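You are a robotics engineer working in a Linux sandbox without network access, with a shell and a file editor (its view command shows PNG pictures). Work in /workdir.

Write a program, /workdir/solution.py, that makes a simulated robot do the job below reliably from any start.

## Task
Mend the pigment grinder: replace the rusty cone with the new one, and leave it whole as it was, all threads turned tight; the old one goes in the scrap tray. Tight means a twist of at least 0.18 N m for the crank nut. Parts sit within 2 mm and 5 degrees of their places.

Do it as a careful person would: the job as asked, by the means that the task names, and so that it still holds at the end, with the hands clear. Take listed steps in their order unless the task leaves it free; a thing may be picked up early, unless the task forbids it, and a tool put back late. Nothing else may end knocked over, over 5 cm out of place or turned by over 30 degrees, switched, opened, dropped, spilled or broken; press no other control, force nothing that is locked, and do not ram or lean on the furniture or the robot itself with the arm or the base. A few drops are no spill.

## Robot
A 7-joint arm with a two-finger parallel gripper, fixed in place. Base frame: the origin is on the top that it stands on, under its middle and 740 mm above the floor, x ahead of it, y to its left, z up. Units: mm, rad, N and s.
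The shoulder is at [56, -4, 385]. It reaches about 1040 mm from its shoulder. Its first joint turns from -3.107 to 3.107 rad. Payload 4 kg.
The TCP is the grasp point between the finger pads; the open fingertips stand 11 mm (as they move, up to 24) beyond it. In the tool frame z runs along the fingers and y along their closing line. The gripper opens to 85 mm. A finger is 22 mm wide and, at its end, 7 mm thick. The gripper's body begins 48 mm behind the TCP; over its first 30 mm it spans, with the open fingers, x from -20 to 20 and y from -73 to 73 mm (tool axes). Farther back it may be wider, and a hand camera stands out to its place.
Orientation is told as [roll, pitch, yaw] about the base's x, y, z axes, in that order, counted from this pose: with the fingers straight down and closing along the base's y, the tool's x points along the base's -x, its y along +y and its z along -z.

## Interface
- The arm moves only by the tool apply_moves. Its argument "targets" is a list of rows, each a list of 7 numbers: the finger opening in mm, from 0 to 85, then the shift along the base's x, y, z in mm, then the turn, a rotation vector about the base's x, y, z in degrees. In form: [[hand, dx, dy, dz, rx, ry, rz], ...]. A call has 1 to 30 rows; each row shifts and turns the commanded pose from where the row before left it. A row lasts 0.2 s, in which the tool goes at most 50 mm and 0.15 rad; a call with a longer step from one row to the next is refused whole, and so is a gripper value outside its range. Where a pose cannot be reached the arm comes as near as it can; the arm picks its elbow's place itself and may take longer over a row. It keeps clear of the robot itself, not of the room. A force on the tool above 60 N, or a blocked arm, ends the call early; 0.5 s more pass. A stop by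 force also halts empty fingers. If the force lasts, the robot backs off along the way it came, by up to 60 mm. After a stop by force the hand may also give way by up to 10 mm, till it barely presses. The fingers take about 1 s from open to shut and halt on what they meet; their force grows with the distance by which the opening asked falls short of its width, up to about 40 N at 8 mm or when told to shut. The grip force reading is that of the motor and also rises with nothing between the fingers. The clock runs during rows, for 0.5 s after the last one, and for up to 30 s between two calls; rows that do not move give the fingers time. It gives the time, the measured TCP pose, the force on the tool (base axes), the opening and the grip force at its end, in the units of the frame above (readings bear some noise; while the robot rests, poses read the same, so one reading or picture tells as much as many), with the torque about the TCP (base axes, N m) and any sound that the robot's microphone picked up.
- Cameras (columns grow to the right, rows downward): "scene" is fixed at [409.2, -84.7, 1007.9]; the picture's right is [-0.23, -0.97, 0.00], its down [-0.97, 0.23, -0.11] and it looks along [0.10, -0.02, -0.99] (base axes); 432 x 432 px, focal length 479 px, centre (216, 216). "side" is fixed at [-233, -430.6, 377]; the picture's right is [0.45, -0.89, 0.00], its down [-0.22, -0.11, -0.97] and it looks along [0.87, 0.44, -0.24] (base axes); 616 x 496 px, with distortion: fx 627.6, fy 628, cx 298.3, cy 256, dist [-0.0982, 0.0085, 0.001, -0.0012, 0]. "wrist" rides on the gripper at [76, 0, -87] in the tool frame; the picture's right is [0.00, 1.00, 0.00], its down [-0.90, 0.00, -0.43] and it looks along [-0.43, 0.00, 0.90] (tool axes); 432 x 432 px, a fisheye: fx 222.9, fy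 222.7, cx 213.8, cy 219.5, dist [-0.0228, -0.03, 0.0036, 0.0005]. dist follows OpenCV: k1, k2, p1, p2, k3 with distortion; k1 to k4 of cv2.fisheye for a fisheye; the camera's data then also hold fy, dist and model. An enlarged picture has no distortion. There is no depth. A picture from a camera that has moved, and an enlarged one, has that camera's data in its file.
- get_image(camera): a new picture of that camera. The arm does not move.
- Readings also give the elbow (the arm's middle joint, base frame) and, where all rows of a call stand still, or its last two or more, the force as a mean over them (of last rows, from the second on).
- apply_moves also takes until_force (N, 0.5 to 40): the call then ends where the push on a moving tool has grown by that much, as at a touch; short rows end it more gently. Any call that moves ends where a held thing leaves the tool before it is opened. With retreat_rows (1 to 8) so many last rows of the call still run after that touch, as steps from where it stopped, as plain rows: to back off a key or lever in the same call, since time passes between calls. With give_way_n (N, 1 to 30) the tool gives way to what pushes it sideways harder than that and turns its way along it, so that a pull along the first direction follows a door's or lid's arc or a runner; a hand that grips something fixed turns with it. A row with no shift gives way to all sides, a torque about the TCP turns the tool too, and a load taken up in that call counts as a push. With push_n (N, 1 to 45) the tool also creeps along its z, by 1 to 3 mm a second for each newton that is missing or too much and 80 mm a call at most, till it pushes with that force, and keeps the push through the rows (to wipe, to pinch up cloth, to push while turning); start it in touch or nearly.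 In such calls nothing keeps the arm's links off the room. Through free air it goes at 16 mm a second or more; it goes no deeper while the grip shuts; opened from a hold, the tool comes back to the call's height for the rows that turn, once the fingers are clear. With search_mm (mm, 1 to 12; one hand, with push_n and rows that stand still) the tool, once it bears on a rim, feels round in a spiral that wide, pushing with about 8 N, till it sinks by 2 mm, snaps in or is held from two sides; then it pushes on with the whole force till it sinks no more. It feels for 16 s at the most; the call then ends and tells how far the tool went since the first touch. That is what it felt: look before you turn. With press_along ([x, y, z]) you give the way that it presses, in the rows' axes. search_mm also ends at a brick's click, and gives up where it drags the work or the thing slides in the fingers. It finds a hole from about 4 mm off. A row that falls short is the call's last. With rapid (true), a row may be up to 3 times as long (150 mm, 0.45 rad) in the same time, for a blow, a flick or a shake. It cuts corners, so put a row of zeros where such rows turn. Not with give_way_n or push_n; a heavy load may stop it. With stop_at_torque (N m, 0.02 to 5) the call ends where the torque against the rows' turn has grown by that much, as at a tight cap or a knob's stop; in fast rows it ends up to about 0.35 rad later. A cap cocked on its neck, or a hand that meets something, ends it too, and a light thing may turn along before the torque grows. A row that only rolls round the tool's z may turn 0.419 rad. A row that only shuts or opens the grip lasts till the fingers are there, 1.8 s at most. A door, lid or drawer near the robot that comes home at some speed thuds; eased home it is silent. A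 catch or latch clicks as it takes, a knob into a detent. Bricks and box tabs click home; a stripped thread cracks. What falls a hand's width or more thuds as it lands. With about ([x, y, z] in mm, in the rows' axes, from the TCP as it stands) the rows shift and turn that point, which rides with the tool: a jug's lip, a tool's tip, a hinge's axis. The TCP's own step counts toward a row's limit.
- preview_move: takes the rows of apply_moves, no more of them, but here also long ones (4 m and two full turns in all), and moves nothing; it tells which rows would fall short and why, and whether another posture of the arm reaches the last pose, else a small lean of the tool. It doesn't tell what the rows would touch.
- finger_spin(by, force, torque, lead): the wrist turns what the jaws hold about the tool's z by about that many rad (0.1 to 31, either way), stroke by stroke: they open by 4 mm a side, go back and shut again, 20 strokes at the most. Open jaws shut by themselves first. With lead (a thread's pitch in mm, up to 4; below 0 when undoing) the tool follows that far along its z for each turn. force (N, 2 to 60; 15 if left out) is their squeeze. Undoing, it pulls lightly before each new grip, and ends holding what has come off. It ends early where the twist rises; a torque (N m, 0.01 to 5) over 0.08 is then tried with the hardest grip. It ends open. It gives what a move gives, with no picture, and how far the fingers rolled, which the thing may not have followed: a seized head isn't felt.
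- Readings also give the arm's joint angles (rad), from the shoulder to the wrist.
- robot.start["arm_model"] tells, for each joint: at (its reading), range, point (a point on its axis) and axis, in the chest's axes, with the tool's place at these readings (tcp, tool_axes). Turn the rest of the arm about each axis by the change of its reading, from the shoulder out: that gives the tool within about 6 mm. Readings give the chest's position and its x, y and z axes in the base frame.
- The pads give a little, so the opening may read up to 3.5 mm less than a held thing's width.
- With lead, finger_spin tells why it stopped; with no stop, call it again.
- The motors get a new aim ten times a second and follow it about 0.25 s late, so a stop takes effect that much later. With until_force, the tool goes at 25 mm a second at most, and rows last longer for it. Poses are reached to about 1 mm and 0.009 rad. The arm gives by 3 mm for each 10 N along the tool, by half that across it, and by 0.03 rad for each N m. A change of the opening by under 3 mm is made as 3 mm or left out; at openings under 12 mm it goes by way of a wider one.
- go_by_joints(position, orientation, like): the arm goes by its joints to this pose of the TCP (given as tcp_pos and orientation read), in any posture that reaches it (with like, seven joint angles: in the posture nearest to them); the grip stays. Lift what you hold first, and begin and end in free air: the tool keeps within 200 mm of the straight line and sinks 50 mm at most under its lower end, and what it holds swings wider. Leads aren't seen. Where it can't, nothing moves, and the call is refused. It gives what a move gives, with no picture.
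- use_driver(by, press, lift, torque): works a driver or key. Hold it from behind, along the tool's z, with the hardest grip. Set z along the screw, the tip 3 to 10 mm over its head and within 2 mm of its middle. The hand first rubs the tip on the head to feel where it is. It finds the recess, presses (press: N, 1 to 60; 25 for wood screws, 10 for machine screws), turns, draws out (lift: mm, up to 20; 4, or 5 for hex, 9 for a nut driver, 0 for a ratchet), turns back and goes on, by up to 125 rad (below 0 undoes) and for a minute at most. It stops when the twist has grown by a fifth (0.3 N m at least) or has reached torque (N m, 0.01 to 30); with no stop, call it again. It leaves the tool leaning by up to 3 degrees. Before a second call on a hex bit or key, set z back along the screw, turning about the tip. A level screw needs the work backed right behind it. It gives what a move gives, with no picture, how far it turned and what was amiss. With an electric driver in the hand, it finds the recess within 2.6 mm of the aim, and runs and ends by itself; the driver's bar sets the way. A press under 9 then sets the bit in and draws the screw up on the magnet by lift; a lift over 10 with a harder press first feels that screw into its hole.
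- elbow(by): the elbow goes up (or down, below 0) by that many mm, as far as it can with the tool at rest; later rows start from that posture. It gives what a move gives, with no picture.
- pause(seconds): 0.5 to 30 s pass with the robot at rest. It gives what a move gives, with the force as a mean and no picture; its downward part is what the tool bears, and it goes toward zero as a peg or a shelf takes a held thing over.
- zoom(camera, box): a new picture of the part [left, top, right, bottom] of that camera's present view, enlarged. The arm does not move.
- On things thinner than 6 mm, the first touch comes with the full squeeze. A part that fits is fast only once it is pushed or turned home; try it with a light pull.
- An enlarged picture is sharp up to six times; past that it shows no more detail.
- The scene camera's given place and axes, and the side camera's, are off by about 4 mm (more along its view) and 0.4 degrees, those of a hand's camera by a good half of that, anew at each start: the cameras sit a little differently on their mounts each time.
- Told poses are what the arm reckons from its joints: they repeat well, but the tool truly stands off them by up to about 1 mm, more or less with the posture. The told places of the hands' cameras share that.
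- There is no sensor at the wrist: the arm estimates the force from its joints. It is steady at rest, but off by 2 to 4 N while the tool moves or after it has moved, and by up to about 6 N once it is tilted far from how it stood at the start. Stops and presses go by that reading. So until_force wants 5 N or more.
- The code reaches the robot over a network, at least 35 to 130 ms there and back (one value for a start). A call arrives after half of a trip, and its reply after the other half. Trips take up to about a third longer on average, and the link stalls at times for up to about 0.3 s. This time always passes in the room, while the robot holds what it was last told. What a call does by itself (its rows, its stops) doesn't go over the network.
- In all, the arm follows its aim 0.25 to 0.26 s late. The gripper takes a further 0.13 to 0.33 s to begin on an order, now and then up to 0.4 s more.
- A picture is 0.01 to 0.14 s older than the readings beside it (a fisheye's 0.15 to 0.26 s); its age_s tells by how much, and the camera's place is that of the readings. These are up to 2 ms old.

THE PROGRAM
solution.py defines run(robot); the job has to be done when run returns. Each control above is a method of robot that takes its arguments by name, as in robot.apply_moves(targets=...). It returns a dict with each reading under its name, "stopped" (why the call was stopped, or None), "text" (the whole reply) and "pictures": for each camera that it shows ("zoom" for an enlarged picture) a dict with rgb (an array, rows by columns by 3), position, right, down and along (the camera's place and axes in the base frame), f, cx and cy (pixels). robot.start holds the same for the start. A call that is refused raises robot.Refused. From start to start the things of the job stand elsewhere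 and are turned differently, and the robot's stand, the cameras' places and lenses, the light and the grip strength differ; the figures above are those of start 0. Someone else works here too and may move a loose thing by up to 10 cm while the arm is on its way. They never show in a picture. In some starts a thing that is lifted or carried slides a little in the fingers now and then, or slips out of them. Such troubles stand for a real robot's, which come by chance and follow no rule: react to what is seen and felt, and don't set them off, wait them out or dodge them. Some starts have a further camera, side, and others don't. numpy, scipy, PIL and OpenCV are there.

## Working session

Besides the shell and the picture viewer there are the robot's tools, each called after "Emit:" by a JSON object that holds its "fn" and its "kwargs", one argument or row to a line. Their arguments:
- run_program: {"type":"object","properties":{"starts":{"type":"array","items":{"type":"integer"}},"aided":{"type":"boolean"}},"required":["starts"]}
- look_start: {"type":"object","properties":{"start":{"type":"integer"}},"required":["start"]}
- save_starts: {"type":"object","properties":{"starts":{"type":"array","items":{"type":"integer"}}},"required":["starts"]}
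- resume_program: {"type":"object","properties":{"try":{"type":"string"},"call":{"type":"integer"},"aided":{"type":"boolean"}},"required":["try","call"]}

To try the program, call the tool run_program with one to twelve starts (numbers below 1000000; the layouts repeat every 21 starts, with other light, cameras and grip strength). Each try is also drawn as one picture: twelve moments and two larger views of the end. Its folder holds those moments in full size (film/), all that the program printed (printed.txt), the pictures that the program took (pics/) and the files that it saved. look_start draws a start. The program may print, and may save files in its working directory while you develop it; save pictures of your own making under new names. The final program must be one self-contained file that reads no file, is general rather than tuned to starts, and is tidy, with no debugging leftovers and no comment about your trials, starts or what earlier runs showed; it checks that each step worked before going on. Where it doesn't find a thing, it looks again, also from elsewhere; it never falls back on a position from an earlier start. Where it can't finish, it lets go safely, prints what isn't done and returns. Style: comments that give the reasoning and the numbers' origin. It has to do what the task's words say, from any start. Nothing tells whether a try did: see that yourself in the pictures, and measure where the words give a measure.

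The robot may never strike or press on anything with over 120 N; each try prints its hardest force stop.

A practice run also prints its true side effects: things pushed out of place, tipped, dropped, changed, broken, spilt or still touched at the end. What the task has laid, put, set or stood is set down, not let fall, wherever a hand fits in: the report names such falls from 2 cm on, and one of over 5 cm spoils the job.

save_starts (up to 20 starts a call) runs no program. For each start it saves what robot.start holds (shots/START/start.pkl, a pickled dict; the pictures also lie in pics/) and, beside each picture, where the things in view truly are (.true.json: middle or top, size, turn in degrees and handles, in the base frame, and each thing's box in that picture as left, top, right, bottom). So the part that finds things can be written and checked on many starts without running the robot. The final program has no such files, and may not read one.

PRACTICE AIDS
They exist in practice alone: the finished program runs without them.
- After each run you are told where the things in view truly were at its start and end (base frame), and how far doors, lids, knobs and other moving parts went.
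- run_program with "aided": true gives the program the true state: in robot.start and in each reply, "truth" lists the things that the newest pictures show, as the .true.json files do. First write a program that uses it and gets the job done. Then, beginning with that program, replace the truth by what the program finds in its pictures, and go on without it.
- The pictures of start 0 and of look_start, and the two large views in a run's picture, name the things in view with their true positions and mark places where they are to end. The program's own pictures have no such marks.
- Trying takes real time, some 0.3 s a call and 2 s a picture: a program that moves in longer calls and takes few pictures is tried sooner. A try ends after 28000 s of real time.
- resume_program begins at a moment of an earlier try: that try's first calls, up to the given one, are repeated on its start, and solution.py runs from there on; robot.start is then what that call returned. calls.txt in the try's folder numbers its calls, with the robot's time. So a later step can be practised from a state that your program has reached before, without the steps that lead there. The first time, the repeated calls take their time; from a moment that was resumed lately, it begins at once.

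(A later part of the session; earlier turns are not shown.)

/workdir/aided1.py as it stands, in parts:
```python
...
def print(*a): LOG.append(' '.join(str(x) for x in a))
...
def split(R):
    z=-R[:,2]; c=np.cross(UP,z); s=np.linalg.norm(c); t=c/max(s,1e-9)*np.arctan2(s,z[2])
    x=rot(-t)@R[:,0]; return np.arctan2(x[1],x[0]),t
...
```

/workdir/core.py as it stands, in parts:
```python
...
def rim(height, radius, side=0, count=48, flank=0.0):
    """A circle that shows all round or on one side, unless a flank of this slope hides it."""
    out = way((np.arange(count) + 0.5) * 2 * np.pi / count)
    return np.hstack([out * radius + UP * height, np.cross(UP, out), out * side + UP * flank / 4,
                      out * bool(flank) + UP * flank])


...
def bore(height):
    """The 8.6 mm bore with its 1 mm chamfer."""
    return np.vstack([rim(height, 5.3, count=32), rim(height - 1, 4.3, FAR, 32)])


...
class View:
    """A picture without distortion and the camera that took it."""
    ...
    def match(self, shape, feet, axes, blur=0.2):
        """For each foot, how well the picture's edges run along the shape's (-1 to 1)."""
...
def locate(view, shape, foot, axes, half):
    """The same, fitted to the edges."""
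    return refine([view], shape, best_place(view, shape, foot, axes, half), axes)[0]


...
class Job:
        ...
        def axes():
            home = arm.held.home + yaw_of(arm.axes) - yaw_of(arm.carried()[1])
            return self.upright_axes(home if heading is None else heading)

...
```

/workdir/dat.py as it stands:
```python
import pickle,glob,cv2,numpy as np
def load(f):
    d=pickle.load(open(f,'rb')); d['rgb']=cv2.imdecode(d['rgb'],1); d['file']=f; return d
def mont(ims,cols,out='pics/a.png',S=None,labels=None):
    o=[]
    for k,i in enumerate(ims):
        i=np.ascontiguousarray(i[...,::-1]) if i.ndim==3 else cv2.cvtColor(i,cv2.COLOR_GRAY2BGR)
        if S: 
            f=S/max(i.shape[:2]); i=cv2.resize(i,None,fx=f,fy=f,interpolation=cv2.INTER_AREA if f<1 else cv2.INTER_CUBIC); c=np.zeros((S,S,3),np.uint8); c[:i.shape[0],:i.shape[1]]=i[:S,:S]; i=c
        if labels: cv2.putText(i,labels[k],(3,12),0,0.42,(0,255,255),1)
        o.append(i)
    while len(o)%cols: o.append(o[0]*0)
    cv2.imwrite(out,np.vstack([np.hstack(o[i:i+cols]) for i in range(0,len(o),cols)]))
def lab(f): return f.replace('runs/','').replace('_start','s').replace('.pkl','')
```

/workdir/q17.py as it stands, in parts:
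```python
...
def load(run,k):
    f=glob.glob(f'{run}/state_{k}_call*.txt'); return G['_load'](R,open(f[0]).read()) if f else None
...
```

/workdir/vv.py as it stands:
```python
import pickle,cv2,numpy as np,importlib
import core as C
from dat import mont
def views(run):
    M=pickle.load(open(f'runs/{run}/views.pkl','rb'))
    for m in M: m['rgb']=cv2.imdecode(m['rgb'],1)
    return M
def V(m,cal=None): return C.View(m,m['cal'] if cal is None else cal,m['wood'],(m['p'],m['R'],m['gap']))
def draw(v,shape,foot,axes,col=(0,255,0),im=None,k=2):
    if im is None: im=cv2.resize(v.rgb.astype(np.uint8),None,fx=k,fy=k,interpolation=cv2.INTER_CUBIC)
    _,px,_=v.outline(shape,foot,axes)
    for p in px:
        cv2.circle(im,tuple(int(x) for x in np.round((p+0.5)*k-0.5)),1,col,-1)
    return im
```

Emit:
{"fn": "run_program", "kwargs": {
  "starts": [76,80,83],
  "aided": true
}}

```text
start 76: the program ran to its end; ended at 662 s after 428 calls; force stops 0; side effects: none; picture: runs/046_start76/film.png
truly, at the start (base frame, mm): pigment grinder middle [236.0, 493.0, 65.0], turned 113.0 degrees; new cone middle [162.0, 277.0, 22.0], turned -164.0 degrees; grinder hopper middle [236.0, 493.0, 68.0], turned 113.0 degrees; hopper cover middle [236.0, 493.0, 95.0], turned 113.0 degrees; grinder crank middle [224.0, 520.0, 121.0], turned 113.0 degrees; crank nut middle [236.0, 493.0, 128.0], turned 113.0 degrees; scrap top [154.0, 714.0, 4.0], turned 95.0 degrees; letter r block middle [282.0, 200.0, 12.0], turned 76.0 degrees
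truly, at the end (base frame, mm): pigment grinder middle [236.0, 493.0, 65.0], turned 113.0 degrees; new cone middle [236.0, 493.0, 63.0], turned -113.0 degrees; grinder hopper middle [236.0, 493.0, 68.0], turned 106.0 degrees; hopper cover middle [236.0, 493.0, 95.0], turned 113.0 degrees; grinder crank middle [226.0, 521.0, 121.0], turned 110.0 degrees; crank nut middle [236.0, 493.0, 128.0], turned -137.0 degrees; rusty cone middle [156.0, 713.0, 21.0], turned 116.0 degrees; scrap top [154.0, 714.0, 4.0], turned 95.0 degrees; grinder leaflet middle [-32.0, 460.0, 133.0], turned 90.0 degrees; scrap tray middle [154.0, 714.0, 13.0], turned 95.0 degrees; letter r block middle [282.0, 200.0, 12.0], turned 76.0 degrees; spares board middle [157.0, 224.0, 9.0], turned 97.0 degrees
mishaps: ["the new cone isn't where it was", 'the hopper slipped out of the fingers', 'the hopper slipped out of the fingers'] False

start 80: the program ran to its end; ended at 616 s after 395 calls; force stops 0; side effects: none; picture: runs/046_start80/film.png
truly, at the start (base frame, mm): pigment grinder middle [536.0, -107.0, 65.0], turned 29.0 degrees; new cone middle [261.0, -25.0, 22.0], turned -87.0 degrees; grinder hopper middle [536.0, -107.0, 68.0], turned 29.0 degrees; hopper cover middle [536.0, -107.0, 95.0], turned 29.0 degrees; grinder crank middle [562.0, -93.0, 121.0], turned 29.0 degrees; crank nut middle [536.0, -107.0, 128.0], turned 29.0 degrees; scrap top [686.0, -50.0, 4.0], turned -6.0 degrees; scrap tray middle [686.0, -50.0, 13.0], turned -6.0 degrees; letter r block middle [200.0, -182.0, 12.0], turned -14.0 degrees; grinder leaflet middle [388.0, 130.0, 133.0], turned 1.0 degrees
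truly, at the end (base frame, mm): pigment grinder middle [536.0, -107.0, 65.0], turned 29.0 degrees; new cone middle [536.0, -107.0, 63.0], turned -92.0 degrees; grinder hopper middle [536.0, -107.0, 68.0], turned 29.0 degrees; hopper cover middle [536.0, -107.0, 95.0], turned 25.0 degrees; grinder crank middle [562.0, -94.0, 121.0], turned 27.0 degrees; crank nut middle [536.0, -107.0, 128.0], turned 127.0 degrees; rusty cone middle [685.0, -50.0, 21.0], turned 38.0 degrees; scrap top [686.0, -50.0, 4.0], turned -6.0 degrees; scrap tray middle [686.0, -50.0, 13.0], turned -6.0 degrees; grinder leaflet middle [388.0, 130.0, 133.0], turned 1.0 degrees; letter r block middle [200.0, -182.0, 12.0], turned -14.0 degrees; spares board middle [210.0, -35.0, 9.0], turned 6.0 degrees
truly, parts that move: white flat box right back ear turns from 90 (shut) to 0 (open) degrees: 0 at the start, 0 to 0 on the way, 0 at the end; white flat box right side turns from 90 (shut) to 0 (open) degrees: 0 at the start, 0 to 0 on the way, 0 at the end
mishaps: ['the cover slipped out of the fingers'] False

start 83: the program ran to its end; ended at 611 s after 392 calls; force stops 0; side effects: none; picture: runs/046_start83/film.png
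truly, at the start (base frame, mm): pigment grinder middle [344.0, -92.0, 65.0], turned 64.0 degrees; new cone middle [197.0, -54.0, 25.0], turned -122.0 degrees; grinder hopper middle [344.0, -92.0, 68.0], turned 64.0 degrees; hopper cover middle [344.0, -92.0, 95.0], turned 64.0 degrees; grinder crank middle [357.0, -66.0, 121.0], turned 64.0 degrees; crank nut middle [344.0, -92.0, 128.0], turned 64.0 degrees; scrap top [619.0, -56.0, 4.0], turned -15.0 degrees; grinder leaflet middle [360.0, 132.0, 133.0], turned 0.0 degrees; scrap tray middle [619.0, -56.0, 13.0], turned -15.0 degrees; etching paper middle [210.0, 370.0, 110.0], its own corners [[305.0, 295.0, 110.0], [305.0, 445.0, 110.0], [115.0, 445.0, 110.0], [115.0, 295.0, 110.0]], 100% lying open
truly, at the end (base frame, mm): pigment grinder middle [344.0, -92.0, 65.0], turned 64.0 degrees; new cone middle [344.0, -92.0, 63.0], turned -131.0 degrees; grinder hopper middle [344.0, -91.0, 68.0], turned 61.0 degrees; hopper cover middle [344.0, -92.0, 95.0], turned 63.0 degrees; grinder crank middle [358.0, -66.0, 121.0], turned 63.0 degrees; crank nut middle [344.0, -92.0, 128.0], turned 160.0 degrees; rusty cone middle [620.0, -56.0, 21.0], turned 75.0 degrees; scrap top [619.0, -56.0, 4.0], turned -15.0 degrees; grinder leaflet middle [360.0, 132.0, 133.0], turned 0.0 degrees; spares board middle [160.0, -30.0, 9.0], turned 0.0 degrees; letter r block middle [100.0, -182.0, 12.0], turned -14.0 degrees; scrap tray middle [619.0, -56.0, 13.0], turned -15.0 degrees
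truly, parts that move: white flat box right side turns from 90 (shut) to 0 (open) degrees: 0 at the start, 0 to 0 on the way, 0 at the end
mishaps: ['the new cone slipped out of the fingers'] False
```

```bash
cd /workdir && cp core_v5.py solution.py && python - <<'EOF'
import cv2,numpy as np
fs=['045_start76/pics/398','045_start76/pics/408','045_start76/pics/546','045_start83/pics/303','045_start83/pics/305','045_start80/pics/167']
ims=[cv2.imread(f'runs/{f}_zoom.png') for f in fs]
print([i.shape for i in ims])
ims=[cv2.resize(i,(432,432)) for i in ims]
for k in (3,4): ims[k]=np.clip(255*(ims[k]/255.)**0.55,0,255).astype(np.uint8)
cv2.imwrite('sheet.png',np.vstack([np.hstack(ims[:3]),np.hstack(ims[3:])]))
EOF
ls runs/046_start76 | tr '\n' ' '; grep -h calibrate runs/046_start{76,80,83}/log.txt
```

```text
[(432, 432, 3), (432, 432, 3), (432, 432, 3), (432, 432, 3), (432, 432, 3), (432, 432, 3)]
calls.txt film film.png log.txt pics printed.txt solution.py state_0_call0.txt state_10_call353.txt state_11_call427.txt state_1_call34.txt state_2_call106.txt state_3_call128.txt state_4_call150.txt state_5_call172.txt state_6_call198.txt state_7_call236.txt state_8_call305.txt state_9_call329.txt views.pkl    25  calibrate (113.00 113.00 113.00) [-2.1 -1.0 -2.4] [1.3 0.2 -0.4] [236.2 492.4 0.0] err[0.2 -0.6 -0.0]
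   26  calibrate (29.00 29.00 29.00) [-0.3 0.9 -0.8] [-0.0 0.1 0.2] [536.3 -108.0 0.0] err[0.3 -1.0 -0.0]
   26  calibrate (64.00 64.00 64.00) [1.2 -0.4 -1.1] [-0.5 0.3 -0.6] [344.2 -91.6 0.0] err[0.2 0.4 -0.0]
```

View /workdir/sheet.png

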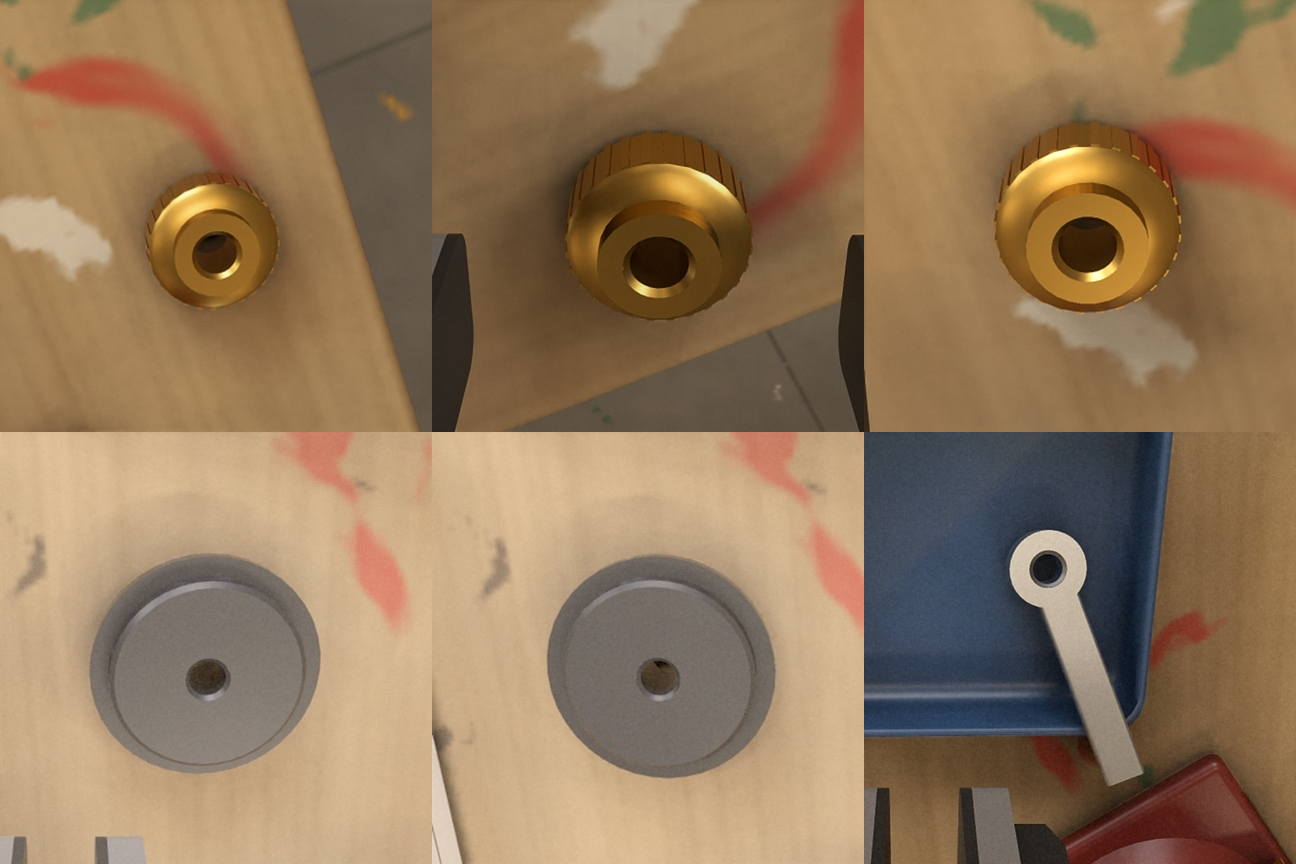

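```bash
cd /workdir && cat > uu.py <<'EOF'
import json,pickle,glob,cv2,numpy as np
import core as C
from vv import views,V,draw
_m={}
def U(run,n,gap=None):
    s=run.split('start')[1]
    if s not in _m: _m[s]=pickle.load(open(f'runs/046_start{s}/views.pkl','rb'))[-1]
    m=_m[s]; d=json.load(open(f'runs/{run}/pics/{n:03d}_zoom.json')); d['rgb']=cv2.imread(f'runs/{run}/pics/{n:03d}_zoom.png')[...,::-1].copy()
    return C.View(d,m['cal'],m['wood'],(np.array([0,0,5000.]),np.eye(3),80))
def ground(v,px,z):
    d=v.axes@np.r_[(np.array(px)-v.centre)/v.focal,1]; return v.origin+d*(z-v.origin[2])/d[2]
def prof(vs,foot,zs,rs,side):
    out=[]
    for z in zs:
        for r in rs:
            out.append((np.mean([v.match(C.rim(z,r,side,96),f,C.UPRIGHT)[0] for v,f in zip(vs,foot)]),z,r))
    a=np.array([o[0] for o in out]).reshape(len(zs),len(rs))
    from scipy import ndimage
    pk=(a==ndimage.maximum_filter(a,5))&(a>0.35)
    return sorted([(round(a[i,j],2),round(zs[i],2),round(rs[j],2)) for i,j in zip(*np.nonzero(pk))],reverse=True)[:9]
EOF
cat > q19.py <<'EOF'
from uu import *
for run,ns,px,top,rs,zs in (('045_start76',(398,400,406,408),(216,254),17,np.arange(6,15,0.1),np.arange(0,18,0.25)),('045_start83',(303,305),(208,248),22,np.arange(20,29,0.1),np.arange(10,24,0.25))):
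    vs=[U(run,n) for n in ns]; f=ground(vs[0],px,top)*C.FLAT
    feet=[C.locate(v,C.bore(top),f,C.UPRIGHT,5) for v in vs]; print(np.round(feet,1),[round(v.match(C.bore(top),f,C.UPRIGHT)[0],2) for v,f in zip(vs,feet)])
    for side in (0,1,-1): print(side,[tuple(map(float,p)) for p in prof(vs,feet,zs,rs,side)])
EOF
python q19.py
```

```text
[[308.4 592.3   0. ]
 [308.8 592.6   0. ]
 [308.5 592.2   0. ]
 [308.7 592.4   0. ]] [np.float64(0.89), np.float64(0.85), np.float64(0.82), np.float64(0.81)]
0 [(0.8, 11.0, 14.0), (0.75, 17.0, 9.1), (0.52, 13.5, 9.3), (0.51, 12.25, 9.0), (0.5, 16.0, 9.6), (0.5, 1.25, 14.4), (0.46, 3.25, 14.9), (0.41, 9.75, 8.1), (0.35, 8.0, 6.7)]
1 [(0.93, 13.0, 9.1), (0.82, 16.75, 9.0), (0.77, 10.25, 13.8), (0.74, 0.25, 14.1), (0.73, 1.75, 14.6), (0.63, 17.75, 6.0), (0.54, 14.75, 14.8), (0.51, 7.75, 6.7), (0.47, 5.5, 11.5)]
-1 [(0.86, 11.0, 14.0), (0.67, 16.75, 9.2), (0.62, 15.75, 6.0), (0.5, 11.0, 6.0), (0.35, 4.25, 14.9)]
[[490.9 -28.3   0. ]
 [491.3 -28.2   0. ]] [np.float64(0.89), np.float64(0.85)]
0 [(0.95, 15.75, 28.0), (0.79, 21.75, 22.1), (0.7, 21.0, 23.3), (0.67, 19.75, 23.1), (0.65, 23.25, 22.4), (0.58, 11.0, 27.6), (0.54, 23.75, 24.3), (0.54, 23.75, 24.0), (0.54, 18.25, 23.9)]
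1 [(0.94, 10.0, 27.2), (0.92, 19.5, 23.1), (0.92, 15.75, 28.0), (0.91, 18.25, 22.9), (0.91, 17.5, 28.3), (0.9, 21.75, 23.6), (0.9, 19.25, 28.7), (0.87, 15.25, 22.3), (0.83, 23.75, 24.0)]
-1 [(0.97, 16.25, 27.8), (0.78, 21.5, 22.2), (0.62, 21.0, 23.3), (0.58, 18.75, 23.7), (0.56, 17.5, 24.3), (0.54, 23.25, 22.4), (0.52, 23.75, 24.4)]
```

```bash
cd /workdir && ls runs/045_start80/film | tr '\n' ' '; python - <<'EOF'
import cv2,glob,numpy as np
fs=sorted(glob.glob('runs/045_start80/film/*'))
ims=[cv2.imread(f) for f in fs]; print(ims[0].shape)
sel=[ims[k] for k in (0,4,6,7,8,9)]
cv2.imwrite('sheet.png',np.vstack([np.hstack([cv2.resize(i,(400,400)) for i in sel[:3]]),np.hstack([cv2.resize(i,(400,400)) for i in sel[3:]])]))
EOF
sed -n 1,3p runs/045_start80/printed.txt; grep -c . runs/045_start80/calls.txt; awk '$2>150 && $2<290 {printf "%s:%s%s ",$1,$2,substr($4,1,1)}' runs/045_start80/calls.txt
```

```text
00_0s.png 01_25s.png 02_61s.png 03_84s.png 04_122s.png 05_156s.png 06_221s.png 07_277s.png 08_385s.png 09_480s.png 10_628s.png 11_701s.png (400, 640, 3)
438
85:151.2a 86:152.5a 87:156.1a 88:156.9a 89:157.7a 90:159.3a 91:160.0a 92:163.8a 93:165.0a 94:168.5a 95:169.3a 96:169.3z 97:171.0a 98:174.4a 99:176.2a 100:176.3z 101:178.5a 102:180.2a 103:181.6a 104:182.9a 105:184.3a 106:184.4z 107:185.7a 108:187.5a 109:187.6z 110:189.1a 111:191.3a 112:191.4z 113:193.9a 114:194.0z 115:196.7a 116:196.8z 117:199.1a 118:199.2z 119:201.3a 120:202.1a 121:202.7a 122:203.5a 123:205.7a 124:205.8z 125:206.8a 126:208.0a 127:208.1z 128:209.5a 129:209.5z 130:213.1a 131:214.5a 132:214.5z 133:221.0a 134:221.1z 135:228.3a 136:230.1a 137:230.1z 138:231.5a 139:231.6z 140:234.6a 141:236.2a 142:236.3z 143:238.7a 144:238.8z 145:241.2a 146:241.2z 147:242.4a 148:243.6a 149:244.4a 150:246.0a 151:246.0z 152:248.5a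 153:248.6z 154:250.9a 155:251.0z 156:252.2a 157:253.4a 158:254.1a 159:255.7a 160:255.8z 161:258.2a 162:258.3z 163:261.1a 164:261.2z 165:262.9a 166:263.0z 167:265.4a 168:267.2a 169:268.9a 170:269.0z 171:272.1a 172:273.6a 173:275.1a 174:275.2z 175:277.3a 176:278.7a 177:278.8z 178:280.6a 179:282.9a 180:283.0z 181:284.0a 182:285.2a 183:285.2z 184:287.6a 185:287.7z 186:289.6a 187:289.7z 
```

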